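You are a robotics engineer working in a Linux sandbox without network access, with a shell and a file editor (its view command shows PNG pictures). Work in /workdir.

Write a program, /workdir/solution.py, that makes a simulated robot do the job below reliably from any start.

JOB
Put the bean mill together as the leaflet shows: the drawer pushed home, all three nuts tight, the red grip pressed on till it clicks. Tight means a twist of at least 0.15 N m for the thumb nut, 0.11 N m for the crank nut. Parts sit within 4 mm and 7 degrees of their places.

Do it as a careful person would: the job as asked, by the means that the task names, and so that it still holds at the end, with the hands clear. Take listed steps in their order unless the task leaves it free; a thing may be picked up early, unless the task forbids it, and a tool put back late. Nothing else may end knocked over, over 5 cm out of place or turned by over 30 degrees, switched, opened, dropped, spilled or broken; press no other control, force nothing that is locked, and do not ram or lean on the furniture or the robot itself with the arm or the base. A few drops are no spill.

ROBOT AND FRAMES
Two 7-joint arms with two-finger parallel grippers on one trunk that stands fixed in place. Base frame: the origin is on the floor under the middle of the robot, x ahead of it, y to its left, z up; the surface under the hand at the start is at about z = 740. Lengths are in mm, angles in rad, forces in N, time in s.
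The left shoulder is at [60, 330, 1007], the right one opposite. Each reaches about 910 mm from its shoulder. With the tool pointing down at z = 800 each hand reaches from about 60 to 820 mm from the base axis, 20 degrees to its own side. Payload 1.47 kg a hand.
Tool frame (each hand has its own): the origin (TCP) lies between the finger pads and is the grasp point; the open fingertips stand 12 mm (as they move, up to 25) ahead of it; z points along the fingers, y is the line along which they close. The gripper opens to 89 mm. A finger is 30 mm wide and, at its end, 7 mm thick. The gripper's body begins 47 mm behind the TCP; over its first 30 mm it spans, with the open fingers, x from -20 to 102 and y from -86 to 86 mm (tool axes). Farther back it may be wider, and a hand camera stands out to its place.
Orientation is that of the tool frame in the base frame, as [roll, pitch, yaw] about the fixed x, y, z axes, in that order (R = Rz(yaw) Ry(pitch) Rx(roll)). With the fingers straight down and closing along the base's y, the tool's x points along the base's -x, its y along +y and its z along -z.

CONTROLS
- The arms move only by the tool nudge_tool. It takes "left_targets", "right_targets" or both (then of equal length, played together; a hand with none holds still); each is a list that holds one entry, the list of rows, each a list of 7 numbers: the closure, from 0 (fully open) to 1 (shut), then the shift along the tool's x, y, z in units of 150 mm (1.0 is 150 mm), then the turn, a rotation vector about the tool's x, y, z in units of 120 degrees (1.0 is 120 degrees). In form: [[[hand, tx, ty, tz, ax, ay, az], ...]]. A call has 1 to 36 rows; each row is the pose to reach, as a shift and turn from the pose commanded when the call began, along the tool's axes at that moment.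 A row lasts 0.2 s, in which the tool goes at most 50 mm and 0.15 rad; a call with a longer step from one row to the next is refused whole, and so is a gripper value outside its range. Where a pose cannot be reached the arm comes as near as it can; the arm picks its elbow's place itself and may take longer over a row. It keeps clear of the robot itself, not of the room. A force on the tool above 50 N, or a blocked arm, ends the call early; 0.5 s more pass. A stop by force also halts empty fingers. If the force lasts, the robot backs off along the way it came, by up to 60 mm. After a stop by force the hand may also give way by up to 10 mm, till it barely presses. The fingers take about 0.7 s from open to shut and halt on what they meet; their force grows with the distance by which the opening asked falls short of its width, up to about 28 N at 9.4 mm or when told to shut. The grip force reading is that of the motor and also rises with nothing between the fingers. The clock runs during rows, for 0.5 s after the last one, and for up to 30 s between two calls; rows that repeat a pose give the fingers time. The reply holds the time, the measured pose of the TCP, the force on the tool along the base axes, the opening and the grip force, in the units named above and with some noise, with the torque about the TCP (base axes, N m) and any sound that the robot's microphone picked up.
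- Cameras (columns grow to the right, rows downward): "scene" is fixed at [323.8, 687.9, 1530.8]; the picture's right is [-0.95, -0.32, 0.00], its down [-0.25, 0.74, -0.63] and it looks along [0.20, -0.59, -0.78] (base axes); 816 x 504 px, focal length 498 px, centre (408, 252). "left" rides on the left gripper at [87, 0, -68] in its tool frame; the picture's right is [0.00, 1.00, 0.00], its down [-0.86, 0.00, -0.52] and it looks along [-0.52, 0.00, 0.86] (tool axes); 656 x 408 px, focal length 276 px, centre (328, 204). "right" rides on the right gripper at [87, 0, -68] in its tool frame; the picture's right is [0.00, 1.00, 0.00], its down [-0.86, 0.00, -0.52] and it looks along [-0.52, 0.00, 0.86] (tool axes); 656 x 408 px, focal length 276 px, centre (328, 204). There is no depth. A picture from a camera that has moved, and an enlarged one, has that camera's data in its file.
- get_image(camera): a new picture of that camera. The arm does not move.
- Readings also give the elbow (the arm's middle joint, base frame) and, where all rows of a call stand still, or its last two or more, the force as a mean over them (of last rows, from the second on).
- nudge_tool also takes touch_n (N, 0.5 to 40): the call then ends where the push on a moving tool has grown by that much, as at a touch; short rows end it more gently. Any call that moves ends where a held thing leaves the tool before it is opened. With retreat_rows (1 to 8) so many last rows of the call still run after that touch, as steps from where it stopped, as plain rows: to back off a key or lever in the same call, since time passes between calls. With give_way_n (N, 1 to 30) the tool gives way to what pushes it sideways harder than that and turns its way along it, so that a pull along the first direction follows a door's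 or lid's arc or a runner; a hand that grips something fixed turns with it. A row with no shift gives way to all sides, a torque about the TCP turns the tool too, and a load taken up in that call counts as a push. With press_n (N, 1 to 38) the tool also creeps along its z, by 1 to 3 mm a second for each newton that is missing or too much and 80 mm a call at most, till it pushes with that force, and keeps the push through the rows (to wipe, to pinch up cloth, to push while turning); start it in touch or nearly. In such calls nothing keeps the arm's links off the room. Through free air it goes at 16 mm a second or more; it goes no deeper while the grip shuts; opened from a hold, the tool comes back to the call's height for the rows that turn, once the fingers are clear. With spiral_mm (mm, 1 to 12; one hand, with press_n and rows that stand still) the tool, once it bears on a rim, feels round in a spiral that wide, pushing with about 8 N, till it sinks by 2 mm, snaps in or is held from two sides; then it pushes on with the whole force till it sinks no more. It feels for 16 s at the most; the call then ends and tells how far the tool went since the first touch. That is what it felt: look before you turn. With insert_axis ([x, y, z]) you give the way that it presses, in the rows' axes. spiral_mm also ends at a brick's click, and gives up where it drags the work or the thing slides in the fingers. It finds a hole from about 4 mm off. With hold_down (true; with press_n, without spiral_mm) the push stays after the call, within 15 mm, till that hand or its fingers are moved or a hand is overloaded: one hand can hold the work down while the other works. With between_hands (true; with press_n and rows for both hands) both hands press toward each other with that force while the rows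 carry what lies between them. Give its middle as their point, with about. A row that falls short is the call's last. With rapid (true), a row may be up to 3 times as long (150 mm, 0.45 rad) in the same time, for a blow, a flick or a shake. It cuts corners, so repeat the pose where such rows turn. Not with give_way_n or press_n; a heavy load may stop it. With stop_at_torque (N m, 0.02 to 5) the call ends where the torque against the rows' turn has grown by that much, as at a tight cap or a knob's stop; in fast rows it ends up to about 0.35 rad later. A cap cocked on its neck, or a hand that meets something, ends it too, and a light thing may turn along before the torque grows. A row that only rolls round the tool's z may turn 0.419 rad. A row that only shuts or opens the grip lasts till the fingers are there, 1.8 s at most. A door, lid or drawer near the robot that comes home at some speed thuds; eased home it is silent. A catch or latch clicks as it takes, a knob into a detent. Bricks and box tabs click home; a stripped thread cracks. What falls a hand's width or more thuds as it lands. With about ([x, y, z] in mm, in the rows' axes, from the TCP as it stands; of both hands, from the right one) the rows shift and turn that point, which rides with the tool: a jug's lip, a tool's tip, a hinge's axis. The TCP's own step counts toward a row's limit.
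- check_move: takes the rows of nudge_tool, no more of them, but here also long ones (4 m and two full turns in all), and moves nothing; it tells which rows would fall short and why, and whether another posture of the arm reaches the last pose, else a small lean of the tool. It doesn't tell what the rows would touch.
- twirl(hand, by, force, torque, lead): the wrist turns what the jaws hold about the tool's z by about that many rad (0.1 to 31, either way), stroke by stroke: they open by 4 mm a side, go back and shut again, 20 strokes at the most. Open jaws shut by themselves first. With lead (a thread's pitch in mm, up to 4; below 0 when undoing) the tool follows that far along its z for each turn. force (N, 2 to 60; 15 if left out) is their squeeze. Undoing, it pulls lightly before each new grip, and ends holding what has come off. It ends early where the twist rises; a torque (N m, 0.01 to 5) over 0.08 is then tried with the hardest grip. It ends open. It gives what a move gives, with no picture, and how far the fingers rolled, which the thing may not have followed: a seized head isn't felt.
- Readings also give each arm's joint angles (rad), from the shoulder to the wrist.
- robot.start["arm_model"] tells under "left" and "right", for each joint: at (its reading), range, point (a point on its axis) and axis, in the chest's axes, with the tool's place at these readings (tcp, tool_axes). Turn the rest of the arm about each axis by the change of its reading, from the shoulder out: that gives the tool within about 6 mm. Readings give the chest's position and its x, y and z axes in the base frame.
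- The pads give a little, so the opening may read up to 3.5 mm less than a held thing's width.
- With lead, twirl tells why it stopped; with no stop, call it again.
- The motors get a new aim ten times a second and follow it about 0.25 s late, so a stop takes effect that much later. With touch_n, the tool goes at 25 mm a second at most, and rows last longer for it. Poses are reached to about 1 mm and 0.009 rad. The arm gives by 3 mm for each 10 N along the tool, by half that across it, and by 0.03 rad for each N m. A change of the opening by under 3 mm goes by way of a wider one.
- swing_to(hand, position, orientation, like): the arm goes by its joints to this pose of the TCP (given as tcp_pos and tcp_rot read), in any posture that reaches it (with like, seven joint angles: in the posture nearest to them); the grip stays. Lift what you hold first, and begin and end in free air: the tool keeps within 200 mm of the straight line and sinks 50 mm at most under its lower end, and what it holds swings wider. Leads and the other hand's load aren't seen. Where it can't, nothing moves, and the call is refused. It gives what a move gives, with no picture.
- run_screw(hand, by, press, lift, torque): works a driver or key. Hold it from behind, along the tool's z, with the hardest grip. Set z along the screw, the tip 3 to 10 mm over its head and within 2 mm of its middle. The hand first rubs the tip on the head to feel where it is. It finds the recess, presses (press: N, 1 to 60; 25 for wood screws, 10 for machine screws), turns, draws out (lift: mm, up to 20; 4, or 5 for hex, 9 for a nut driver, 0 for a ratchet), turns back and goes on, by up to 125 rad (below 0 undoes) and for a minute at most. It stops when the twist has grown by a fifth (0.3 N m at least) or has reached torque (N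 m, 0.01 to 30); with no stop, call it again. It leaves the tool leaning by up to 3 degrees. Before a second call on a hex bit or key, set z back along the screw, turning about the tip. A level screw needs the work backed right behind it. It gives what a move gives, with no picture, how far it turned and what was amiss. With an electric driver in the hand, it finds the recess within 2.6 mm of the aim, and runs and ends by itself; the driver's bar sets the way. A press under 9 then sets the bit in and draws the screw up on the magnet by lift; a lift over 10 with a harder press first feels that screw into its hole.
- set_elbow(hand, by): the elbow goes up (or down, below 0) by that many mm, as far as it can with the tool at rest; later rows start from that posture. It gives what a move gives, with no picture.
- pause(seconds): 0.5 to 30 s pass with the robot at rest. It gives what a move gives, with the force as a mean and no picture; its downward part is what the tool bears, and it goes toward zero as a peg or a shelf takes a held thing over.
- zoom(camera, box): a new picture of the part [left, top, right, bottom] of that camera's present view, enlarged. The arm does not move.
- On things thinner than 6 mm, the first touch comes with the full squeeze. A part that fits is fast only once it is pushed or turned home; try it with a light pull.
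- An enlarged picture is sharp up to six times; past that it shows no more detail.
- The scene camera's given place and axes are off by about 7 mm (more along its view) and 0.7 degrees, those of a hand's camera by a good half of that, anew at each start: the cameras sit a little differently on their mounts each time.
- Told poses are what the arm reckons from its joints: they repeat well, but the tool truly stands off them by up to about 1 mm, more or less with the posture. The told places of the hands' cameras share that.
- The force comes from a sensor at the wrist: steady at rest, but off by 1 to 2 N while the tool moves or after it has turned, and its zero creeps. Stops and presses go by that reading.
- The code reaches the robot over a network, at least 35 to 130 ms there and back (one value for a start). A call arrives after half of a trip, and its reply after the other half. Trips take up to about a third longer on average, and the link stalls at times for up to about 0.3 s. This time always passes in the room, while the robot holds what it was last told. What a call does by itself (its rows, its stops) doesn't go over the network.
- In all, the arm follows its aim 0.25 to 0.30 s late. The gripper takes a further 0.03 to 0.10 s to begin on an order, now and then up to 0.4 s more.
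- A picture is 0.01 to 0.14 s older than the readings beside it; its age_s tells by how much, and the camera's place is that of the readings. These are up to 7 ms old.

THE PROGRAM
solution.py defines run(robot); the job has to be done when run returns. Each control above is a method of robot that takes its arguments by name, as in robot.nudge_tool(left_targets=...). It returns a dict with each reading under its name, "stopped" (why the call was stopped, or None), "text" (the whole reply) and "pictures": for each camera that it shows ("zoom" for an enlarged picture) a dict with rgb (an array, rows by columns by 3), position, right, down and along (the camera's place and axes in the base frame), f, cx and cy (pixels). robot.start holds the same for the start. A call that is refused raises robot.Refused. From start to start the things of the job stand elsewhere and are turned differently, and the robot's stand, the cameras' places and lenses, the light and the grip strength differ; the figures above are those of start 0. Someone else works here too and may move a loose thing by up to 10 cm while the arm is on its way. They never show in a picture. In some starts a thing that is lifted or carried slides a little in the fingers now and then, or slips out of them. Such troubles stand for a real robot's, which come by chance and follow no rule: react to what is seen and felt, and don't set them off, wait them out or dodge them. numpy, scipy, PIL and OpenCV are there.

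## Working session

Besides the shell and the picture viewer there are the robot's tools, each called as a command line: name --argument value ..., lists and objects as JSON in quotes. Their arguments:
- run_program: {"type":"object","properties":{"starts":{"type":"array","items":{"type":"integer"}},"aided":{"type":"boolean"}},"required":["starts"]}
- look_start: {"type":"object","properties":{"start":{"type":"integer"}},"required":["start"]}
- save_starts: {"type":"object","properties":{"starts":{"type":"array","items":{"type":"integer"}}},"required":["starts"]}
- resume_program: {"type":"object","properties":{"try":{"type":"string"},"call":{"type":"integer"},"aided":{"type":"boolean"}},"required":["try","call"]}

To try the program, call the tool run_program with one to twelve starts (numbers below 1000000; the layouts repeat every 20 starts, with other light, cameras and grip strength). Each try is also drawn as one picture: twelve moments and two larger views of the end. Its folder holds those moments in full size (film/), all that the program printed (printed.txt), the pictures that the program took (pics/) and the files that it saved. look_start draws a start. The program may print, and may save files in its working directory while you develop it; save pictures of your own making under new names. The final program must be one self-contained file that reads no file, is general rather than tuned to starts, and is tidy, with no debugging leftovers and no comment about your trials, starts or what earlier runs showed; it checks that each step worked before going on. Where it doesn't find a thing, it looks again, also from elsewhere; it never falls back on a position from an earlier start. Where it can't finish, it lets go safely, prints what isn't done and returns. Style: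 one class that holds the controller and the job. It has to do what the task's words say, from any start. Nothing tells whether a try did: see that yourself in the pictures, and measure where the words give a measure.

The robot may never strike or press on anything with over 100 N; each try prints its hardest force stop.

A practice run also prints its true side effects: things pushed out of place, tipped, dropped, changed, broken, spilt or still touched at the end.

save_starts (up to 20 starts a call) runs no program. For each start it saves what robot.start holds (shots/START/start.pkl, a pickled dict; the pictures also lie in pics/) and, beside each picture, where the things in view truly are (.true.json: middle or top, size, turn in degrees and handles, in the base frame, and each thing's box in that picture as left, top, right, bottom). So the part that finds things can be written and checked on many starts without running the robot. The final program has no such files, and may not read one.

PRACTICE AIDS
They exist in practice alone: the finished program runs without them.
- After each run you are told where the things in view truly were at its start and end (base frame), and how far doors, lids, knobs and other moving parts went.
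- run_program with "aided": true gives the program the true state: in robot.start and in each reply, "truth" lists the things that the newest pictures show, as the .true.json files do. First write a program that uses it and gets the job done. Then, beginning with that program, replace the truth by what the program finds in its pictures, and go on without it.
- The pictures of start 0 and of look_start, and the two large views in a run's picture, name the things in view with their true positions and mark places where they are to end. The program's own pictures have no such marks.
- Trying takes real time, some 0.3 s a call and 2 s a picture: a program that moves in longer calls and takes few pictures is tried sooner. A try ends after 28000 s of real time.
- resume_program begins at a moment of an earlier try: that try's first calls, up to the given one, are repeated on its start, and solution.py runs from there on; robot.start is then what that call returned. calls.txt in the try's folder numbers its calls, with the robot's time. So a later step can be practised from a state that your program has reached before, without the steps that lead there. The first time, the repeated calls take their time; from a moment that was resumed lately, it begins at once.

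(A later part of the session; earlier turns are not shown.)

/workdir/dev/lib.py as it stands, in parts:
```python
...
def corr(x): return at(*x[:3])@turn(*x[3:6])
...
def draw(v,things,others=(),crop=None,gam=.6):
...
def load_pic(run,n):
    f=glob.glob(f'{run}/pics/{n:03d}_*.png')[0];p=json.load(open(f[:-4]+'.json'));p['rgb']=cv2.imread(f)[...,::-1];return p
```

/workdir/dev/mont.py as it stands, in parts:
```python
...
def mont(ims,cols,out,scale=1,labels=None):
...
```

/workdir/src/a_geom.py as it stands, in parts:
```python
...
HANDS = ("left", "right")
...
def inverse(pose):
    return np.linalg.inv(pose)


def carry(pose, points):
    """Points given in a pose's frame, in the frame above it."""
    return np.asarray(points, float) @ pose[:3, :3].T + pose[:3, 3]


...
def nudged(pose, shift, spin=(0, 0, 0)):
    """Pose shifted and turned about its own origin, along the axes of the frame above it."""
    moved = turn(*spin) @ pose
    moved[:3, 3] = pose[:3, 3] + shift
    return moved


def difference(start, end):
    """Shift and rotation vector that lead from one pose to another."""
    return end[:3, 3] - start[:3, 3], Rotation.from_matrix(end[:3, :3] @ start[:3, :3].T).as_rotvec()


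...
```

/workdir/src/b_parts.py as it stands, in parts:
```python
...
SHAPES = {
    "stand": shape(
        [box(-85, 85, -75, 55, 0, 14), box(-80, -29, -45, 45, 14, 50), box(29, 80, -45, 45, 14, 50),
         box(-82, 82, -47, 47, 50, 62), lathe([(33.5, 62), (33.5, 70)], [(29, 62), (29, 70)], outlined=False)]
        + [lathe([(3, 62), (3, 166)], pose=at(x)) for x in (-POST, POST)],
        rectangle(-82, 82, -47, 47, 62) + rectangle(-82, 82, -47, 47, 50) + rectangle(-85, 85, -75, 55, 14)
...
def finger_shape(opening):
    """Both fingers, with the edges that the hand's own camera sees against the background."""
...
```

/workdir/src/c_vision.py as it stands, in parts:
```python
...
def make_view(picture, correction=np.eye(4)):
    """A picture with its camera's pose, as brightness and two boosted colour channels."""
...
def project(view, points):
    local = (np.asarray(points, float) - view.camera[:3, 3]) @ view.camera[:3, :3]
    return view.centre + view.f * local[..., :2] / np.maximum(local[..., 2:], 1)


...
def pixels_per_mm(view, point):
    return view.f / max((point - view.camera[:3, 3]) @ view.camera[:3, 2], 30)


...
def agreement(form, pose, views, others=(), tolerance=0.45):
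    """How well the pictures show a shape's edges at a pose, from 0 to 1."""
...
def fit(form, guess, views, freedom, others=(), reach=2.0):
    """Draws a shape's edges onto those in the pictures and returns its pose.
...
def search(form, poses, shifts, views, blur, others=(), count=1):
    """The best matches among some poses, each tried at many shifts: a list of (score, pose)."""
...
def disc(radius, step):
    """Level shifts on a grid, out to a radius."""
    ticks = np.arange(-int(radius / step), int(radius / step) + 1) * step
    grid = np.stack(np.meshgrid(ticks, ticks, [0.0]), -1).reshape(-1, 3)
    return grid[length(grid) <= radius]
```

```bash
cd /workdir && cat src/c_vision.py src/d_arm.py
```

```text
# ------------------------------------------------------------------------------------- pictures

def make_view(picture, correction=np.eye(4)):
    """A picture with its camera's pose, as brightness and two boosted colour channels."""
    camera = np.eye(4)
    axes = np.stack([picture["right"], picture["down"], picture["along"]], 1)
    camera[:3, :3], camera[:3, 3] = Rotation.from_matrix(axes).as_matrix(), picture["position"]
    logs = np.log(picture["rgb"].astype(np.float32) + 12)
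    channels = logs @ np.array([[1 / 3, 1, 0.5], [1 / 3, -1, 0.5], [1 / 3, 0, -1]], np.float32)
    return SimpleNamespace(camera=camera @ correction, f=picture["f"], channels=channels, fields={},
                           centre=np.array([picture["cx"], picture["cy"]]) - 0.5,
                           size=np.array(channels.shape[1::-1]))


def project(view, points):
    local = (np.asarray(points, float) - view.camera[:3, 3]) @ view.camera[:3, :3]
    return view.centre + view.f * local[..., :2] / np.maximum(local[..., 2:], 1)


def on_level(view, pixels, z):
    """Where the rays through pixels meet a level plane."""
    flat = (np.asarray(pixels, float) - view.centre) / view.f
    rays = np.concatenate([flat, np.ones_like(flat[..., :1])], -1) @ view.camera[:3, :3].T
    return view.camera[:3, 3] + rays * (z - view.camera[2, 3]) / np.minimum(rays[..., 2:], -1e-3)


def in_frame(view, pixels, border=2):
    return ((pixels >= border) & (pixels < view.size - 1 - border)).all(-1)


def pixels_per_mm(view, point):
    return view.f / max((point - view.camera[:3, 3]) @ view.camera[:3, 2], 30)


def sample(image, pixels):
    """Interpolated values of an image at a 2D array of pixels."""
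    return cv2.remap(image, pixels.astype(np.float32), None, cv2.INTER_LINEAR)


def edge_field(view, blur=0.0):
    """Thin edges as vectors at twice the angle of their normal; all clear edges count about alike."""
    blur = round(2 * blur) / 2
    if 0 not in view.fields:
        smooth = np.dstack([cv2.GaussianBlur(view.channels[..., :1], (0, 0), 1.0),
                            cv2.GaussianBlur(view.channels[..., 1:], (0, 0), 1.5)])
        dx, dy = (cv2.Scharr(smooth, -1, i, 1 - i) / 32 for i in (1, 0))
        field = np.dstack([(dx * dx - dy * dy).sum(2), 2 * (dx * dy).sum(2)])
        power = length(field) + 1e-12
        floor = 12 * np.median(power) + 1e-5
        peak = cv2.dilate(power, np.ones((5, 5), np.uint8))
        weight = (power / peak) ** 2 * peak / (peak + floor) * (0.6 + 0.4 * peak / (peak + 1e-3))
        view.fields[0] = (field * (weight / power)[..., None]).astype(np.float32)
    if blur not in view.fields:
        view.fields[blur] = cv2.GaussianBlur(view.fields[0], (0, 0), blur) * float(np.hypot(1, blur / 0.8))
    return view.fields[blur]


def projected_edges(view, pose, points, tangents):
    """Pixels of edge points, their normals, and those normals at twice their angle."""
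    pixels = project(view, carry(pose, points))
    tx, ty = unit(project(view, carry(pose, points + 0.1 * tangents)) - pixels).T
    return pixels, np.c_[-ty, tx], np.c_[ty * ty - tx * tx, -2 * tx * ty]


def edge_profiles(view, pose, edges, offsets):
    """Strength of like-directed picture edges at offsets (pixels) across each edge point."""
    pixels, normals, doubled = projected_edges(view, pose, *edges)
    spots = pixels[:, None] + offsets[:, None] * normals[:, None]
    sideways = normals[:, None, ::-1] * (1.5, -1.5)
    field = sum(sample(edge_field(view), spots + k * sideways) for k in (-1, 0, 1)) / 3
    return np.maximum(2 * (field * doubled[:, None]).sum(2) - length(field), 0), pixels, normals


def sighted(form, pose, views, others):
    """Each view that shows enough of a shape, with the edges that it shows."""
    result = []
    for view in views:
        points, tangents = visible_edges(form, pose, view.camera[:3, 3], [*others, *getattr(view, "fingers", ())])
        inside = in_frame(view, project(view, carry(pose, points)))
        if inside.sum() >= 8:
            result.append((view, (points[inside], tangents[inside])))
    return result


def agreement(form, pose, views, others=(), tolerance=0.45):
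    """How well the pictures show a shape's edges at a pose, from 0 to 1."""
    strengths = [np.zeros(5)]
    for view, edges in sighted(form, pose, views, others):
        reach = max(1.0, tolerance * pixels_per_mm(view, carry(pose, form.middle)))
        strengths.append(edge_profiles(view, pose, edges, np.linspace(-reach, reach, 15))[0].max(1))
    return float(np.concatenate(strengths).mean())


def fit(form, guess, views, freedom, others=(), reach=2.0):
    """Draws a shape's edges onto those in the pictures and returns its pose.

    The freedom is the expected error of the guess: three shifts and three turns.
    """
    pose, freedom, moved = guess, np.asarray(freedom, float), np.zeros(6)
    for number, width in enumerate(np.geomspace(reach, 0.25, 9)):
        if number % 4 == 0:
            shown = sighted(form, pose, views, others)
        system, pull = np.eye(6), -moved
        for view, edges in shown:
            scale = pixels_per_mm(view, carry(pose, form.middle))
            spread = max(width * scale, 1.2)
            offsets = np.linspace(-2.5 * spread, 2.5 * spread, int(6 * spread) | 1)
            strength, pixels, normals = edge_profiles(view, pose, edges, offsets)
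            odds = strength ** 2 * np.exp(-0.5 * (offsets / spread) ** 2)
            miss = odds @ offsets / (odds.sum(1) + 1e-9) / scale
            steps = [nudged(pose, step[:3], step[3:]) for step in np.diag(freedom) * 0.01]
            slopes = np.stack([((project(view, carry(step, edges[0])) - pixels) * normals).sum(1)
                               for step in steps], 1) / (0.01 * scale)
            weighted = slopes.T * odds.max(1) / (spread / scale + 0.3) ** 2
            system, pull = system + weighted @ slopes, pull + weighted @ miss
        change = np.linalg.solve(system, pull)
        moved = moved + change
        pose = nudged(pose, (change * freedom)[:3], (change * freedom)[3:])
    return pose


def search(form, poses, shifts, views, blur, others=(), count=1):
    """The best matches among some poses, each tried at many shifts: a list of (score, pose)."""
    scores = np.zeros((len(poses), len(shifts)))
    for row, pose in enumerate(poses):
        middle, total = carry(pose, form.middle), 10
        for view, (points, tangents) in sighted(form, pose, views, others):
            skip = len(points) // 160 + 1
            pixels, _, doubled = projected_edges(view, pose, points[::skip], tangents[::skip])
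            slide = project(view, middle + shifts) - project(view, middle)
            field = edge_field(view, blur * pixels_per_mm(view, middle))
            values = sample(field, slide.astype(np.float32)[:, None] + pixels.astype(np.float32))
            scores[row] += values.reshape(len(shifts), -1) @ doubled.astype(np.float32).ravel()
            total += len(pixels)
        scores[row] /= total
    best, matches = scores.max(0), []
    for _ in range(count):
        column = best.argmax()
        matches.append((best[column], nudged(poses[scores[:, column].argmax()], shifts[column])))
        best[length(shifts - shifts[column]) < 4 * blur] = -1
    return matches


def disc(radius, step):
    """Level shifts on a grid, out to a radius."""
    ticks = np.arange(-int(radius / step), int(radius / step) + 1) * step
    grid = np.stack(np.meshgrid(ticks, ticks, [0.0]), -1).reshape(-1, 3)
    return grid[length(grid) <= radius]


# ----------------------------------------------------------------------------------- kinematics

def make_arm(model, chest):
    tool = at(*model["tcp"])
    tool[:3, :3] = Rotation.from_matrix(np.transpose(model["tool_axes"])).as_matrix()
    return SimpleNamespace(rest=np.array(model["at"]), limits=np.array(model["range"]), tool=chest @ tool,
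                           points=carry(chest, model["point"]), axes=unit(np.array(model["axis"]) @ chest[:3, :3].T))


def forward(arm, joints):
    """Tool poses and Jacobians for rows of joint angles."""
    poses, axes, points = np.tile(np.eye(4), (len(joints), 1, 1)), [], []
    for axis, point, angles in zip(arm.axes, arm.points, (joints - arm.rest).T):
        axes.append(poses[:, :3, :3] @ axis)
        points.append(poses[:, :3, :3] @ point + poses[:, :3, 3])
        link = np.tile(np.eye(4), (len(joints), 1, 1))
        link[:, :3, :3] = Rotation.from_rotvec(angles[:, None] * axis).as_matrix()
        link[:, :3, 3] = point - link[:, :3, :3] @ point
        poses = poses @ link
    poses, axes, points = poses @ arm.tool, np.stack(axes, 1), np.stack(points, 1)
    return poses, np.concatenate([np.cross(axes, poses[:, None, :3, 3] - points), 200 * axes], 2).swapaxes(1, 2)


def postures(arm, poses):
    """Elbow-up joint angles for tool poses, and the slack (rad) of each: below 0 it is out of reach."""
    poses = np.asarray(poses)
    out = poses[:, :2, 3] - 200 * poses[:, :2, 2] - arm.points[0, :2]
    joints = np.tile([0, 0.2, 0, 1.9, 0, 1.0, 0], (len(poses), 1))
    joints[:, 0] = np.arctan2(out[:, 1], out[:, 0]) * arm.axes[0, 2]
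    for _ in range(30):
        now, jacobians = forward(arm, joints)
        slide = poses[:, :3, 3] - now[:, :3, 3]
        error = np.c_[slide, 200 * np.cross(now[:, :3, 2], poses[:, :3, 2])]
        tipping = np.eye(3) - now[:, :3, 2, None] * now[:, None, :3, 2]
        jacobians[:, 3:] = tipping @ jacobians[:, 3:]
        jacobians[:, :, 2] = 0
        flipped = jacobians.swapaxes(1, 2)
        step = np.linalg.solve(flipped @ jacobians + 200 * np.eye(7), flipped @ error[..., None])[..., 0]
        joints += step / np.maximum(1, np.abs(step).max(1, keepdims=True) / 0.4)
    roll = np.arctan2((poses[:, :3, 0] * now[:, :3, 1]).sum(1), (poses[:, :3, 0] * now[:, :3, 0]).sum(1))
    joints[:, 6] = wrapped(joints[:, 6] + roll * np.sign(arm.axes[6] @ arm.tool[:3, 2]))
    spare = np.minimum(joints - arm.limits[:, 0] - (0.2, 0.2, 0, 0.75, 0.2, 0.2, 0.45),
                       arm.limits[:, 1] - joints - (0.2, 0.2, 0, 0.15, 0.2, 0.2, 0.45))
    return joints, np.where(length(error) < 3, spare.min(1), -1.0)
```

```bash
cd /workdir && cat src/e_ctl.py dev/lib.py dev/devtail.py dev/collect.py dev/t2.py dev/mont.py build.sh
```

```text
# ------------------------------------------------------------------------------- the controller

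class BeanMill:
    """Controls the robot through the job.

    A step that goes wrong raises RuntimeError; the step is then begun again from a fresh look.
    """

    def __init__(self, robot):
        start = robot.start
        chest = at(*start["chest position"])
        chest[:3, :3] = np.transpose(start["chest axes"])
        self.robot = robot
        self.state = dict(start)
        self.arms = {hand: make_arm(start["arm_model"][hand], chest) for hand in HANDS}
        self.told_mount = {hand: inverse(self.tool(hand)) @ make_view(start["pictures"][hand]).camera
                           for hand in HANDS}
        self.correction = {hand: np.eye(4) for hand in HANDS}
        self.asked = {hand: FULLY_OPEN for hand in HANDS}
        self.held = {hand: None for hand in HANDS}
        self.things = []
        self.table = 740.0

    # ---------------------------------------------------------------------- readings and moves

    def call(self, control, **arguments):
        try:
            reply = getattr(self.robot, control)(**arguments)
        except self.robot.Refused as refusal:
            raise RuntimeError(f"{control} was refused: {refusal}") from None
        self.state.update(reply)
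        return reply

    def tool(self, hand):
        pose = at(*self.state[f"{hand}_tcp_pos"])
        pose[:3, :3] = Rotation.from_euler("xyz", self.state[f"{hand}_tcp_rot"]).as_matrix()
        return pose

    def width(self, hand):
        return self.state[f"{hand}_gripper_width"]

    def force(self, hand):
        return np.array(self.state[f"{hand}_wrist_force"])

    def slack(self, hand, poses):
        return postures(self.arms[hand], poses)[1]

    def play(self, hand, poses, **options):
        """One call that takes the tool through poses, a row for each."""
        now = inverse(self.tool(hand))
        closure = float(np.clip(1 - self.asked[hand] / FULLY_OPEN, 0, 1))
        rows = []
        for pose in poses:
            shift, spin = difference(np.eye(4), now @ pose)
            rows.append([closure, *(shift / 150).tolist(), *(spin / np.radians(120)).tolist()])
        return self.call("nudge_tool", **{f"{hand}_targets": [rows]}, **options)

    def follow(self, hand, corners, step=40.0, **options):
        """Moves through poses in straight pieces, in as few calls as fit; ends at the first stop."""
        rows, last = [], self.tool(hand)
        for corner in corners:
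            shift, spin = difference(last, corner)
            count = int(max(length(shift) / step, length(spin) / 0.13)) + 1
            rows += [nudged(last, shift * k / count, spin * k / count) for k in range(1, count + 1)]
            last = corner
        while True:
            turned = np.array([length(difference(self.tool(hand), row)[1]) for row in rows[:36]])
            count = np.argmax(np.r_[turned, PI] > 2.4)
            reply = self.play(hand, rows[:count], **options)
            rows = rows[count:]
            if not rows or reply["stopped"] or "out of reach" in reply["text"]:
                return reply

    def shift(self, hand, vector, step=40.0, **options):
        return self.follow(hand, [nudged(self.tool(hand), vector)], step, **options)

    def open_to(self, hand, opening, rows=1):
        self.asked[hand] = opening
        return self.play(hand, [self.tool(hand)] * rows)

    def settle(self, hand, goal, spot=(0, 0, 0)):
        """Corrects the tool's pose until a spot that rides on it is where the goal puts it."""
        for _ in range(4):
            now = self.tool(hand)
            miss = carry(goal, spot) - carry(now, spot)
            if length(miss[:2]) < 0.35 and abs(miss[2]) < 0.6:
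                return
            self.play(hand, [nudged(now, miss * 0.8)] * 2)

    def cloud(self, without=()):
        """Points on everything that stands on the table."""
        standing = [thing for thing in self.things
                    if all(thing is not other for other in (*without, *self.held.values()))]
        return np.vstack([np.zeros((1, 3))] + [carry(thing.pose, thing.shape.cloud) for thing in standing])

    def crossing(self, hand, start, goal):
        """Level way between two tool poses, round the shoulder and within the wrist's range."""
        shoulder = self.arms[hand].points[0, :2]
        nearest = min(280, length(start[:2, 3] - shoulder), length(goal[:2, 3] - shoulder))
        x, y, z, w = Rotation.from_matrix(goal[:3, :3] @ start[:3, :3].T).as_quat()
        short, ways = wrapped(2 * np.arctan2(z, w)), []
        for swing in (short, short - np.copysign(2 * PI, short)):
            shift, tipping = difference(start, nudged(goal, 0, (0, 0, -swing)))
            count = int(max(length(shift) / 30, (abs(swing) + length(tipping)) / 0.125)) + 1
            way = [nudged(nudged(start, shift * s, tipping * s), 0, (0, 0, swing * s))
                   for s in np.linspace(0, 1, count + 1)]
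            for pose in way:
                out = pose[:2, 3] - shoulder
                pose[:2, 3] = shoulder + out * max(1, nearest / length(out))
            ways.append((np.abs(np.diff(postures(self.arms[hand], way)[0][:, 6])).max() > 3, len(way), way))
        return min(ways, key=lambda entry: entry[:2])[2]

    def travel(self, hand, goal):
        """Goes up as far as needed, across, and down to a pose."""
        start, load, cloud = self.tool(hand), self.held[hand], self.cloud()
        tree, top = cKDTree(cloud), max(start[2, 3], goal[2, 3])
        way = self.crossing(hand, raised(start, top - start[2, 3]), raised(goal, top - goal[2, 3]))

        def gap(pose):
            own = hand_gap(pose, self.width(hand), cloud)
            if load is None:
                return own
            return min(own, tree.query(carry(pose @ load.grasp, load.shape.cloud), distance_upper_bound=40)[0].min())

        lift = 0
        for pose in way:
            while gap(raised(pose, lift)) < 16:
                lift += 8
        reply = self.follow(hand, [raised(pose, lift) for pose in way] + [goal], 32 if load else 45)
        if reply["stopped"] or length(self.tool(hand)[:3, 3] - goal[:3, 3]) > 5:
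            raise RuntimeError(f"the {hand} hand did not get where it was sent")

    # --------------------------------------------------------------------------------- looking

    def camera_at(self, hand, tool):
        """The whole view that a hand's camera has from a tool pose, without a picture."""
        picture = self.robot.start["pictures"][hand]
        return SimpleNamespace(camera=tool @ self.told_mount[hand] @ self.correction[hand], f=picture["f"],
                               centre=np.array([picture["cx"], picture["cy"]]),
                               size=np.array(picture["rgb"].shape[1::-1]))

    def look(self, hand, points=None, margin=10.0):
        """Takes a picture, enlarged to some points and a margin round them."""
        if points is None:
            picture = self.call("get_image", camera=hand)["pictures"][hand]
        else:
            whole = self.camera_at(hand, self.tool(hand))
            pixels = np.clip(project(whole, points), 0, whole.size)
            extent = np.ptp(pixels, axis=0) + 2 * margin * pixels_per_mm(whole, np.mean(points, axis=0))
            half = whole.size / 2 * np.clip((extent / whole.size).max(), 1 / 6, 1)
            middle = np.clip((pixels.min(0) + pixels.max(0)) / 2, half, whole.size - half)
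            picture = self.call("zoom", camera=hand, box=np.r_[middle - half, middle + half].tolist())
            picture = picture["pictures"]["zoom"]
        view = make_view(picture, self.correction[hand])
        view.tool = self.tool(hand)
        view.fingers = [(finger_shape(self.width(hand)), view.tool)]
        return view

    def rest_pose(self, hand):
        shoulder = self.arms[hand].points[0]
        side = np.sign(shoulder[1])
        return at(shoulder[0] + 290, shoulder[1] + 110 * side, self.table + 340, PI) @ DOWN

    def unfold(self):
        """Moves both hands aside and up, into the elbow-up posture that all planning assumes."""
        for hand in HANDS:
            self.shift(hand, self.rest_pose(hand)[:3, 3] - self.tool(hand)[:3, 3])
        for hand in HANDS:
            self.swing(hand, self.rest_pose(hand))

    def swing(self, hand, goal):
        self.call("swing_to", hand=hand, position=goal[:3, 3].tolist(),
                  orientation=Rotation.from_matrix(goal[:3, :3]).as_euler("xyz").tolist(),
                  like=postures(self.arms[hand], [goal])[0][0].tolist())

import glob,sys,pickle,time,json
sys.path.insert(0,'/workdir/dev')
for _f in sorted(glob.glob('/workdir/src/[a-y]_*.py')):
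    pass
exec(compile(''.join(open(f).read() for f in sorted(glob.glob('/workdir/src/[a-y]_*.py'))),'/workdir/solution.py','exec'))
from mont import mont
np.set_printoptions(suppress=True,linewidth=200,precision=2)
def corr(x): return at(*x[:3])@turn(*x[3:6])
def rgb_of(v):
    M=np.array([[1/3,1,.5],[1/3,-1,.5],[1/3,0,-1]])
    return np.clip(np.exp(v.channels@np.linalg.inv(M))-12,0,255)
def draw(v,things,others=(),crop=None,gam=.6):
    im=(255*(rgb_of(v)[...,::-1]/255.)**gam).astype(np.uint8).copy();P=[]
    for form,pose in things:
        for _,(p,t) in sighted(form,pose,[v],others): P.append(project(v,carry(pose,p)))
    P=np.vstack(P) if P else np.zeros((0,2))
    if crop and len(P):
        c=(P.min(0)+P.max(0))/2;s=crop/((P.max(0)-P.min(0)).max()*1.2+10)
        A=np.array([[s,0,crop/2-s*c[0]],[0,s,crop/2-s*c[1]]]);im=cv2.warpAffine(im,A,(crop,crop),flags=cv2.INTER_CUBIC);P=P*s+A[:,2]
    elif crop: im=cv2.resize(im,(crop,crop*408//656))
    for u,w in P: cv2.circle(im,(int(u*16),int(w*16)),14,(255,0,255),-1,cv2.LINE_AA,4)
    return im[::-1,::-1].copy()
def show(p): return f"{p[:3,3].round(2)} yaw {np.degrees(yaw_of(p)):.1f} lean {np.degrees(lean_of(p)):.1f}"
NAMES={'mill stand':('stand',(0,10)),'meal drawer':('drawer',(0,9.5)),'bearing bush':('bush',(0,0)),'mill spindle':('spindle',(0,0)),'cone burr':('cone burr',(0,0)),'ring burr':('ring burr',(0,0)),'feed auger':('auger',(0,0)),'bean hopper':('hopper',(0,0)),'bearing bridge':('bridge',(0,0)),'mill crank':('crank',(-37,0)),'thumb nut':('thumb nut',(0,0)),'crank nut':('crank nut',(0,0)),'crank grip':('grip',(0,0)),'spindle block':('block',(-24,0))}
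def true_pose(t):
    n,o=NAMES[t['name']];return n,at(*t['centre'][:2],t['foot_top_z'][0],np.radians(t['yaw']))@at(*o)
def load_pic(run,n):
    f=glob.glob(f'{run}/pics/{n:03d}_*.png')[0];p=json.load(open(f[:-4]+'.json'));p['rgb']=cv2.imread(f)[...,::-1];return p

# ---------------- development only
import pickle,time
np.set_printoptions(suppress=True,linewidth=200,precision=2)
def show(p): return f"{p[:3,3].round(1)} yaw {np.degrees(yaw_of(p)):.1f} lean {np.degrees(lean_of(p)):.1f}"
NAMES={'mill stand':('stand',(0,10)),'meal drawer':('drawer',(0,9.5)),'bearing bush':('bush',(0,0)),'mill spindle':('spindle',(0,0)),'cone burr':('cone burr',(0,0)),'ring burr':('ring burr',(0,0)),'feed auger':('auger',(0,0)),'bean hopper':('hopper',(0,0)),'bearing bridge':('bridge',(0,0)),'mill crank':('crank',(-37,0)),'thumb nut':('thumb nut',(0,0)),'crank nut':('crank nut',(0,0)),'crank grip':('grip',(0,0)),'spindle block':('block',(-24,0))}
def true_pose(t):
    n,o=NAMES[t['name']];return n,at(*t['centre'][:2],t['foot_top_z'][0],np.radians(t['yaw']))@at(*o)
def run(robot):
    m=BeanMill(robot);log=[];n=[0]
    call=m.call
    def c2(control,**a):
        r=call(control,**a);n[0]+=1
        if 'out of reach' in r['text'] or r['stopped']: print([l for l in r['text'].split('\n') if 'reach' in l],r['stopped'])
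        return r
    m.call=c2
    def shot(tag,h,*a):
        m.look(h,*a);log.append(dict(tag=tag,hand=h,n=n[0],tool=m.tool(h),width=m.width(h)))
    def go(h,p):
        m.travel(h,p);print(h,p[:3,3],np.array(m.state[h+'_joint angles'])-postures(m.arms[h],[p])[0][0])
    m.unfold()
    T=[true_pose(t) for t in robot.start['truth'] if t['name'] in NAMES]
    m.things=[SimpleNamespace(name=a,shape=SHAPES[a],pose=p) for a,p in T]
    for h,sg in(('left',1),('right',-1)):
        for i,(x,y) in enumerate(((350,50+sg*270),(570,50+sg*270),(570,50+sg*60),(350,50+sg*60))):
            go(h,at(x-39,y,1080,PI)@DOWN@turn(y=.543))
            shot('survey',h)
            for dx in(-100,100): shot('tile',h,[(x+dx-110,y,740),(x+dx+110,y,740)],0)
        go(h,at(560,sg*150,1050,PI)@DOWN)
        for w in(88.9,50,30):
            m.open_to(h,w);m.call('pause',seconds=.5)
            P=carry(m.tool(h),finger_shape(w).points);k=len(P)//2
            if w>80:
                shot('finger',h,P[:k],12);shot('finger',h,P[k:],12)
            else: shot('finger',h,P,12)
        sh=m.arms[h].points[0]
        cand=sorted([t for t in m.things if t.name in('bush','cone burr','ring burr','grip','thumb nut','auger')],key=lambda t:abs(length(t.pose[:2,3]-sh[:2])-430)+max(0,t.pose[0,3]-430)+max(0,220-length(t.pose[:2,3]-m.things[0].pose[:2,3])))
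        t=cand[0];az=np.arctan2(*(t.pose[:2,3]-sh[:2])[::-1])+PI
        for yaw in(-1.57,0,1.57):
            for off,z in((80,130),(0,200),(0,75)):
                p=at(*t.pose[:3,3],az+yaw)@at(off,0,z)@DOWN
                while hand_gap(p,30,m.cloud())<20: p=raised(p,15)
                go(h,p);m.call('pause',seconds=.5)
                shot(('cal',t.name,t.pose),h,carry(t.pose,t.shape.cloud),14)
        go(h,m.rest_pose(h))
    pickle.dump((log,robot.start['truth']),open('log.pkl','wb'))
from lib import *
ims=[];S=[]
for run in sorted(glob.glob('../runs/009*')):
    log,truth=pickle.load(open(run+'/log.pkl','rb'))
    for h in HANDS:
        E=[e for e in log if e['hand']==h and e['tag']=='finger']
        for es in (E[:2],E[2:3],E[3:]):
            V=[make_view(load_pic(run,e['n'])) for e in es];T=es[0]['tool'];f=finger_shape(es[0]['width'])
            cam=V[0].camera
            sh=disc(12,.5)@cam[:3,:3].T
            s,P=search(f,[nudged(T,cam[:3,2]*d) for d in np.arange(-14,14.1,1)],sh,V,.5)[0]
            P=fit(f,P,V,(5,5,5,.01,.01,.01),reach=1)
            C=inverse(cam)@T@inverse(P)@cam;a,b=difference(np.eye(4),C)
            print(run,h,es[0]['width'],round(s,2),round(agreement(f,P,V,tolerance=.1),2),a,b*1000)
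            if run.endswith('1') and h=='left': ims+=[draw(v,[(f,P)],gam=.45) for v in V]
    if run.endswith('2'): S=[load_pic(run,e['n'])['rgb'][...,::-1].copy() for e in log if e['tag'] in('survey','tile')][6:15]
mont(ims,2,'../pics/m.png',1.2);mont(S,3,'../pics/m2.png',.75)
import sys,cv2,numpy as np
def mont(ims,cols,out,scale=1,labels=None):
    h=max(i.shape[0] for i in ims);w=max(i.shape[1] for i in ims)
    rows=-(-len(ims)//cols)
    M=np.zeros((rows*h,cols*w,3),np.uint8)
    for k,i in enumerate(ims):
        i=i.copy()
        if labels: cv2.putText(i,labels[k],(4,16),0,.55,(0,255,255),1,cv2.LINE_AA)
        M[k//cols*h:k//cols*h+i.shape[0],k%cols*w:k%cols*w+i.shape[1]]=i
    if scale!=1: M=cv2.resize(M,None,fx=scale,fy=scale,interpolation=cv2.INTER_AREA if scale<1 else cv2.INTER_CUBIC)
    cv2.imwrite(out,M)
if __name__=='__main__':
    a=sys.argv[1:]; rot='-r' in a; gam='-g' in a
    a=[x for x in a if x not in('-r','-g')]
    ims=[cv2.imread(f) for f in a[3:]]
    if rot: ims=[i[::-1,::-1] for i in ims]
    if gam: ims=[(255*(i/255.)**.65).astype(np.uint8) for i in ims]
    mont(ims,int(a[1]),a[0],float(a[2]),[f.split('/')[-1][:-4] for f in a[3:]])
#!/bin/bash
# build.sh [dev file]: without argument the final program
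cd /workdir
if [ -z "$1" ]; then cat src/[a-z]_*.py > solution.py; else cat src/[a-y]_*.py dev/devtail.py "$@" > solution.py; fi
python3 -m py_compile solution.py && wc -l solution.py; date
```

```bash
cd /workdir/dev && cat >> lib.py <<'EOF'
def load_log(run):
    log,truth=pickle.load(open(run+'/log.pkl','rb'))
    F=[f for f in sorted(glob.glob(run+'/pics/*.png')) if '/000_' not in f]
    assert len(F)==len(log),(len(F),len(log))
    for e,f in zip(log,F): e['n']=int(f.split('/')[-1][:3])
    return log,truth
EOF
sed -i "s/log,truth=pickle.load(open(run+'\/log.pkl','rb'))/log,truth=load_log(run)/" t2.py && rm -f ../pics/m.png ../pics/m2.png && time python3 t2.py
```

```text
../runs/009_start1 left 88.8 0.58 0.65 [ 0.99 -0.07  6.24] [-1.32  1.26  2.36]
../runs/009_start1 left 49.9 0.47 0.51 [0.83 0.47 6.41] [-1.29  3.53  5.01]
../runs/009_start1 left 30.1 0.51 0.55 [1.05 0.56 5.96] [-1.8   1.41  3.1 ]
../runs/009_start1 right 88.8 0.53 0.65 [ 0.39  6.09 -5.3 ] [-3.75  1.79  3.43]
../runs/009_start1 right 49.9 0.49 0.61 [ 0.61  6.94 -5.09] [-2.09 -0.37  1.88]
../runs/009_start1 right 30.1 0.56 0.63 [ 0.57  7.59 -5.28] [-1.36  0.19  2.81]
../runs/009_start2 left 88.8 0.55 0.65 [-1.76  3.48  3.67] [-0.82  2.62  1.36]
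../runs/009_start2 left 50.0 0.52 0.61 [-1.61  3.6   3.82] [-2.49  1.32  1.78]
../runs/009_start2 left 30.0 0.54 0.6 [-1.66  4.1   4.27] [-1.82  1.94  2.22]
../runs/009_start2 right 88.8 0.64 0.68 [ 0.28  0.76 -3.4 ] [-1.7  -0.39  3.72]
../runs/009_start2 right 50.0 0.55 0.59 [ 0.42  1.23 -3.29] [-1.25 -1.66  1.96]
../runs/009_start2 right 30.0 0.6 0.66 [ 0.35  1.56 -2.71] [-1.62 -1.    2.82]
real	0m3.813s
user	0m3.588s
sys	0m0.319s
```

View /workdir/pics/m.png

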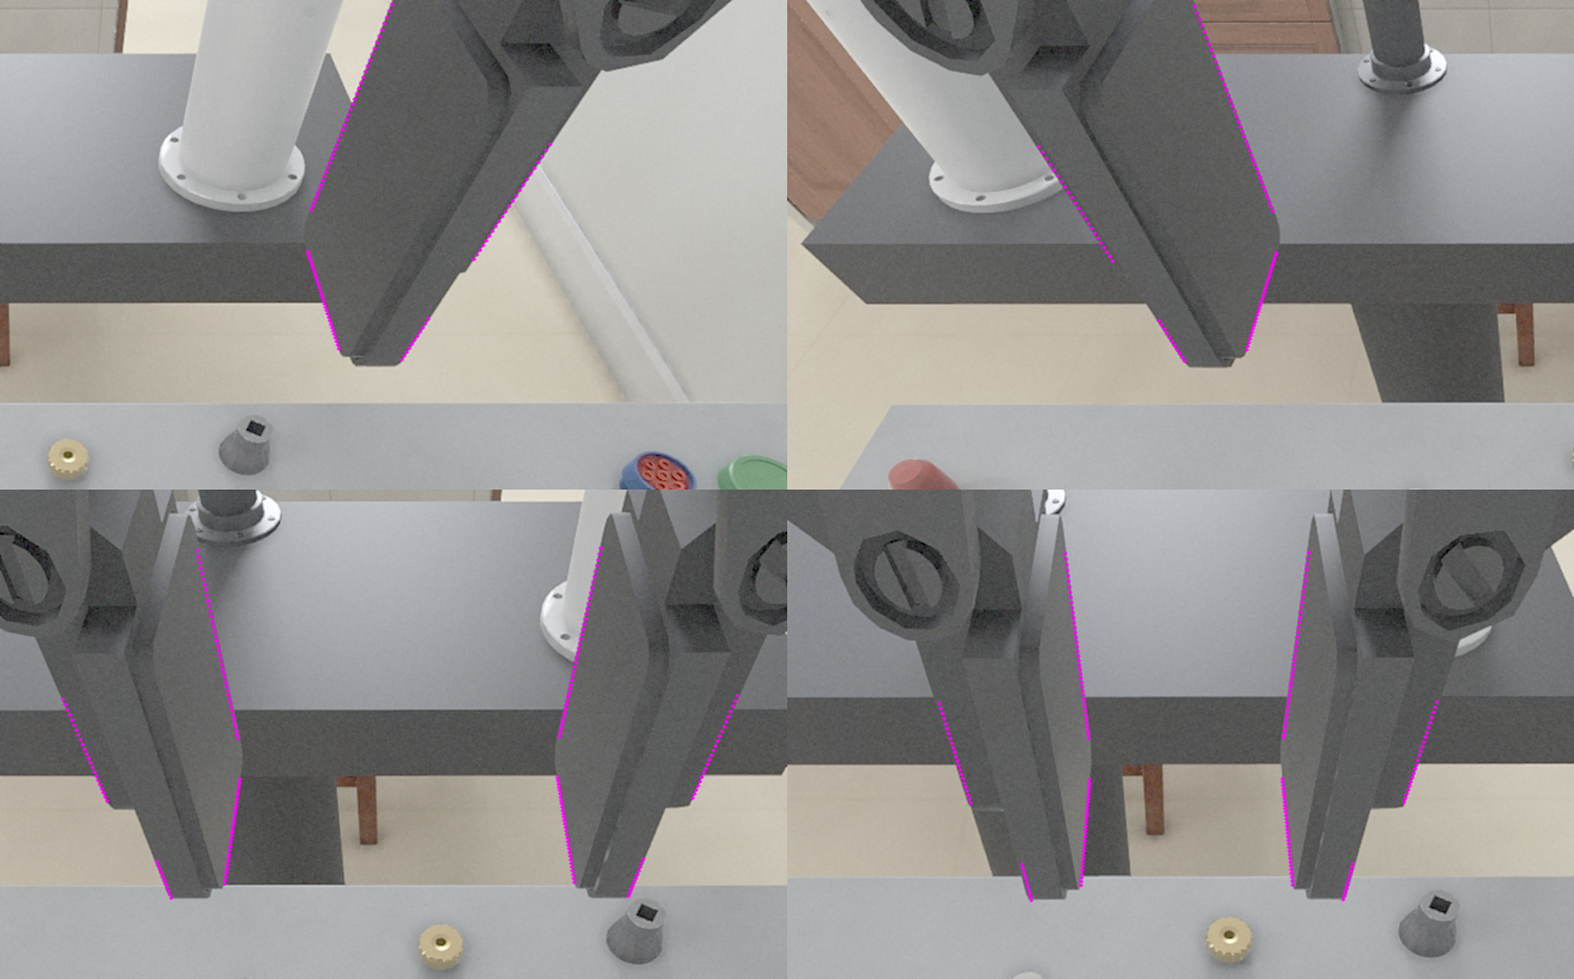

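View /workdir/pics/m2.png

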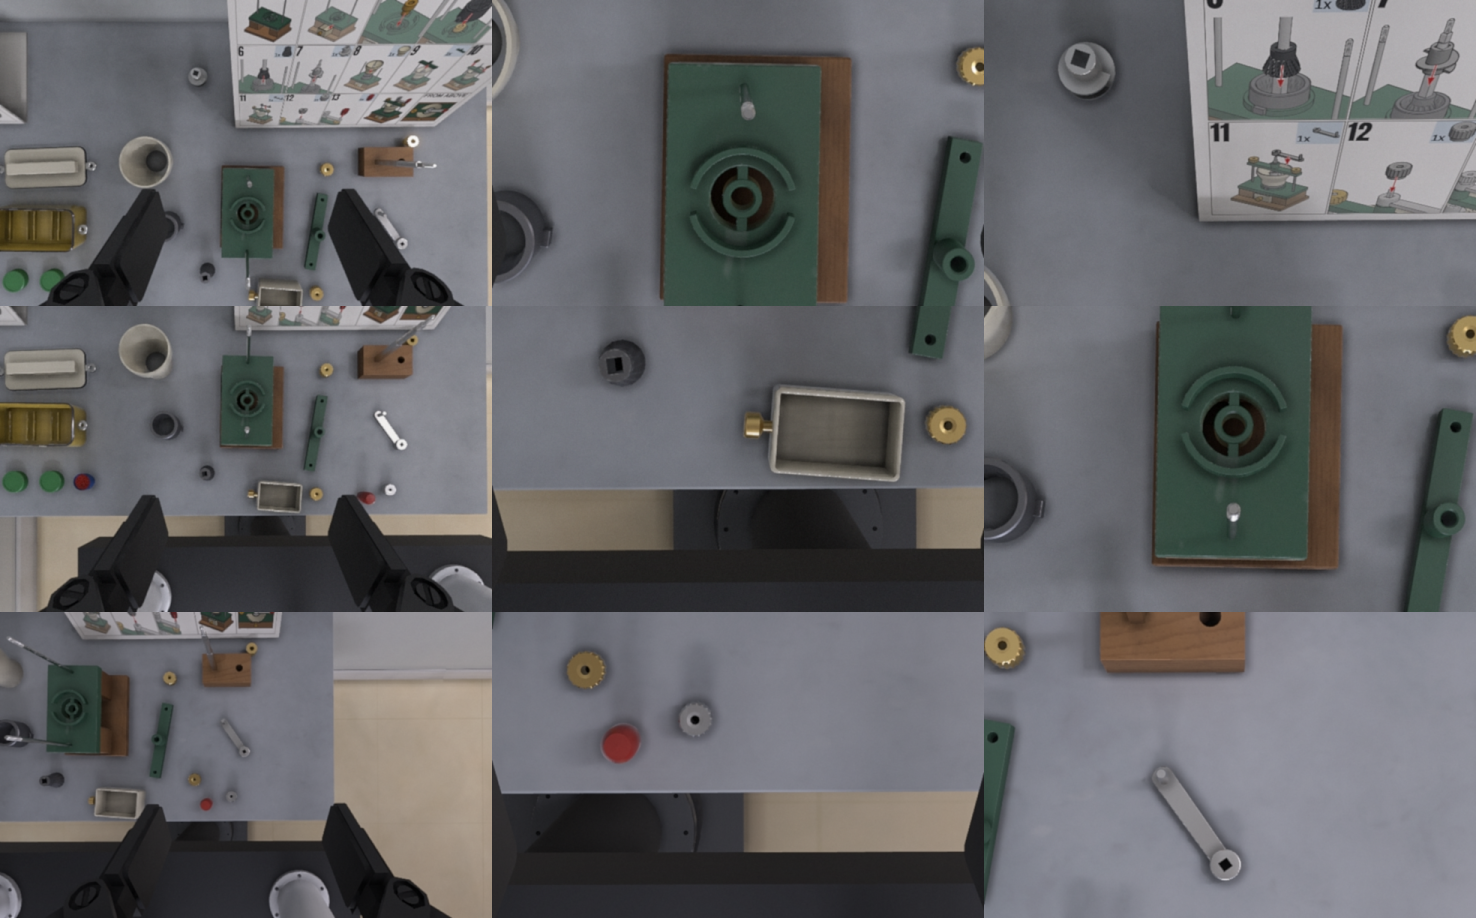

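```bash
cd /workdir/dev && cat > t3.py <<'EOF'
from lib import *
from scipy.optimize import least_squares
ims=[]
def fingercal(run,es,dw=0):
    V=[make_view(load_pic(run,e['n'])) for e in es];T=es[0]['tool'];f=finger_shape(es[0]['width']+dw)
    cam=V[0].camera
    sh=disc(12,.5)@cam[:3,:3].T
    s,P=search(f,[nudged(T,cam[:3,2]*d) for d in np.arange(-14,14.1,1)],sh,V,.5)[0]
    P=fit(f,P,V,(5,5,5,.01,.01,.01),reach=1)
    return inverse(cam)@T@inverse(P)@cam,inverse(T)@cam
for run in sorted(glob.glob('../runs/009*')):
    log,truth=load_log(run)
    for h in HANDS:
        E=[e for e in log if e['hand']==h and e['tag']=='finger']
        C,mount=fingercal(run,E[:2])
        E=[e for e in log if e['hand']==h and e['tag'][0]=='cal']
        name,tp=E[0]['tag'][1:];form=SHAPES[name];obs=[]
        for e in E:
            p=load_pic(run,e['n']);v=make_view(p,C);v.fingers=[(finger_shape(e['width']),e['tool'])]
            s,P=search(form,[tp],disc(8,.5),[v],.5)[0]
            P=fit(form,P,[v],(3,3,.01,1e-4,1e-4,.05),reach=1)
            a=agreement(form,P,[v]);print(' ',name,(inverse(e['tool'])@tp)[:3,3],round(a,2),P[:3,3]-tp[:3,3])
            if a>.3: obs.append((make_view(p),project(v,carry(P,(0,0,form.height*.8)))))
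            ims.append(draw(v,[(form,P)],crop=170))
        if len(obs)<6: continue
        def res(x):
            r=[]
            for v,px in obs:
                w=SimpleNamespace(camera=v.camera@corr(x[:6]),f=v.f,centre=v.centre)
                r+=list((project(w,x[6:9])-px)/pixels_per_mm(w,x[6:9]))
            return np.r_[r,x[:3]/5*.3,x[3:6]/.007*.3]
        o=least_squares(res,np.r_[np.zeros(6),carry(tp,(0,0,form.height*.8))],x_scale=[1,1,1,.005,.005,.005,1,1,1])
        a,b=difference(np.eye(4),C)
        print(run,h,'fingers',a,b*1000,'BA',o.x[:3],o.x[3:6]*1000,'pt',o.x[6:]-carry(tp,(0,0,form.height*.8)),'rms',np.sqrt((o.fun[:-6]**2).mean()))
mont(ims,9,'../pics/m.png',1)
EOF
python3 t3.py
```

```text
  ring burr [ 79.11   0.33 129.2 ] 0.53 [-1.06  1.31 -0.  ]
  ring burr [ -0.52   0.53 199.8 ] 0.57 [-1.04  1.37  0.  ]
  ring burr [ 0.73 -0.8  75.  ] 0.59 [-1.15  0.81 -0.  ]
  ring burr [ 79.3    0.72 130.12] 0.53 [-2.12  0.19 -0.  ]
  ring burr [  0.15   0.21 199.8 ] 0.59 [-2.19  0.33  0.  ]
  ring burr [ 0.44 -1.26 75.3 ] 0.61 [-1.65 -0.1  -0.  ]
  ring burr [ 79.13  -0.3  175.24] 0.5 [-0.65 -0.51 -0.  ]
  ring burr [  0.2   -0.32 199.8 ] 0.57 [-0.98 -0.44  0.  ]
  ring burr [ 0.76  0.82 74.6 ] 0.59 [-0.66 -0.41 -0.  ]
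../runs/009_start1 left fingers [ 0.99 -0.07  6.24] [-1.32  1.26  2.36] BA [0.39 2.29 0.89] [0.11 3.05 2.34] pt [-0.98  0.37  5.28] rms 0.1269032851002734
  grip [ 79.82   0.12 129.6 ] 0.64 [0.04 0.82 0.  ]
  grip [  0.45   0.24 200.4 ] 0.58 [0.15 0.44 0.  ]
  grip [ 0.06 -0.43 90.2 ] 0.58 [-0.01  0.45  0.  ]
  grip [ 79.66   0.74 129.7 ] 0.66 [-1.11 -0.61  0.  ]
  grip [  0.11  -0.4  199.8 ] 0.57 [-0.76 -0.49  0.  ]
  grip [ 0.88 -0.05 90.2 ] 0.55 [-0.43 -0.43 -0.  ]
  grip [ 80.1   -0.2  130.46] 0.64 [ 0.53 -1.58  0.  ]
  grip [  0.15  -0.48 199.4 ] 0.57 [ 0.28 -1.15  0.  ]
  grip [-0.64  0.39 90.4 ] 0.57 [ 0.52 -1.11  0.  ]
../runs/009_start1 right fingers [ 0.39  6.09 -5.3 ] [-3.75  1.79  3.43] BA [0.29 0.84 0.57] [-4.77  2.5   4.04] pt [ 0.22 -0.34 -8.57] rms 0.06927842040873422
  thumb nut [ 78.51  -0.75 130.16] 0.59 [ 0.96  1.42 -0.  ]
  thumb nut [ -0.33  -0.04 199.9 ] 0.49 [ 1.86  1.32 -0.  ]
  thumb nut [-0.09 -0.09 75.3 ] 0.02 [-3.55 -6.43 -0.  ]
  thumb nut [ 79.76   0.67 129.64] 0.02 [-5.02  1.45  0.  ]
  thumb nut [  0.21  -0.6  199.8 ] 0.02 [-1.94 -1.98 -0.  ]
  thumb nut [ 0.1 -0.  75. ] 0.02 [-1.03  7.54  0.  ]
  thumb nut [ 79.82  -0.24 130.42] 0.02 [ 0.04 -8.01 -0.  ]
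  thumb nut [  0.17   0.01 199.9 ] 0.02 [-3.01  5.    0.  ]
  thumb nut [-0.68  0.73 74.9 ] 0.02 [-0.5   5.95  0.  ]
  thumb nut [ 80.33   1.2  130.76] 0.01 [-6.91  1.51 -0.  ]
  thumb nut [  0.1   -0.32 199.5 ] 0.02 [-0.49  4.51  0.  ]
  thumb nut [ 0.21 -0.04 75.2 ] 0.02 [-5.96 -1.42  0.  ]
  thumb nut [ 79.62   0.34 130.22] 0.02 [0.46 5.   0.  ]
  thumb nut [ -0.9   -1.02 199.9 ] 0.02 [-4.03  1.    0.  ]
  thumb nut [ 0.83  0.51 74.8 ] 0.02 [0.52 6.45 0.  ]
  thumb nut [ 79.76   0.18 129.7 ] 0.02 [-5.97 -4.5   0.  ]
  thumb nut [  0.46  -0.54 200.5 ] 0.01 [ 2.98 -5.01 -0.  ]
  thumb nut [-1.02  0.01 74.7 ] 0.02 [-4.46 -6.51  0.  ]
```

```bash
cd /workdir/dev && sed -i 's|return np.r_\[r,x\[:3\]/5\*.3,x\[3:6\]/.007\*.3\]|return np.r_[r,x[:3]/5*.1,x[3:6]/.007*.1,x[8]-tp[2,3]-form.height*.8]|; s|runs/009\*|runs/009_start1|' t3.py && python3 t3.py | grep BA; python3 - <<'EOF'
import sys; sys.path.insert(0,'/workdir/dev')
from lib import *
run='../runs/009_start1'
log,truth=load_log(run)
E=[e for e in log if e['hand']=='left' and e['tag']=='finger']
ims=[]
for e in E[:1]+E[3:]:
    p=load_pic(run,e['n']);im=(255*(p['rgb'][::-1,::-1,::-1]/255.)**.4).astype(np.uint8)
    ims.append(cv2.resize(im[130:360,180:430],None,fx=3,fy=3,interpolation=cv2.INTER_CUBIC))
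mont(ims,2,'../pics/m.png')
EOF
```

```text
../runs/009_start1 left fingers [ 0.99 -0.07  6.24] [-1.32  1.26  2.36] BA [ 0.38 -0.4   5.47] [0.32 3.05 2.56] pt [-0.98  0.37  0.  ] rms 0.12697732509363763
../runs/009_start1 right fingers [ 0.39  6.09 -5.3 ] [-3.75  1.79  3.43] BA [ 0.26  5.17 -6.8 ] [-5.28  2.65  4.42] pt [ 0.22 -0.35 -0.  ] rms 0.06834367443430353
```

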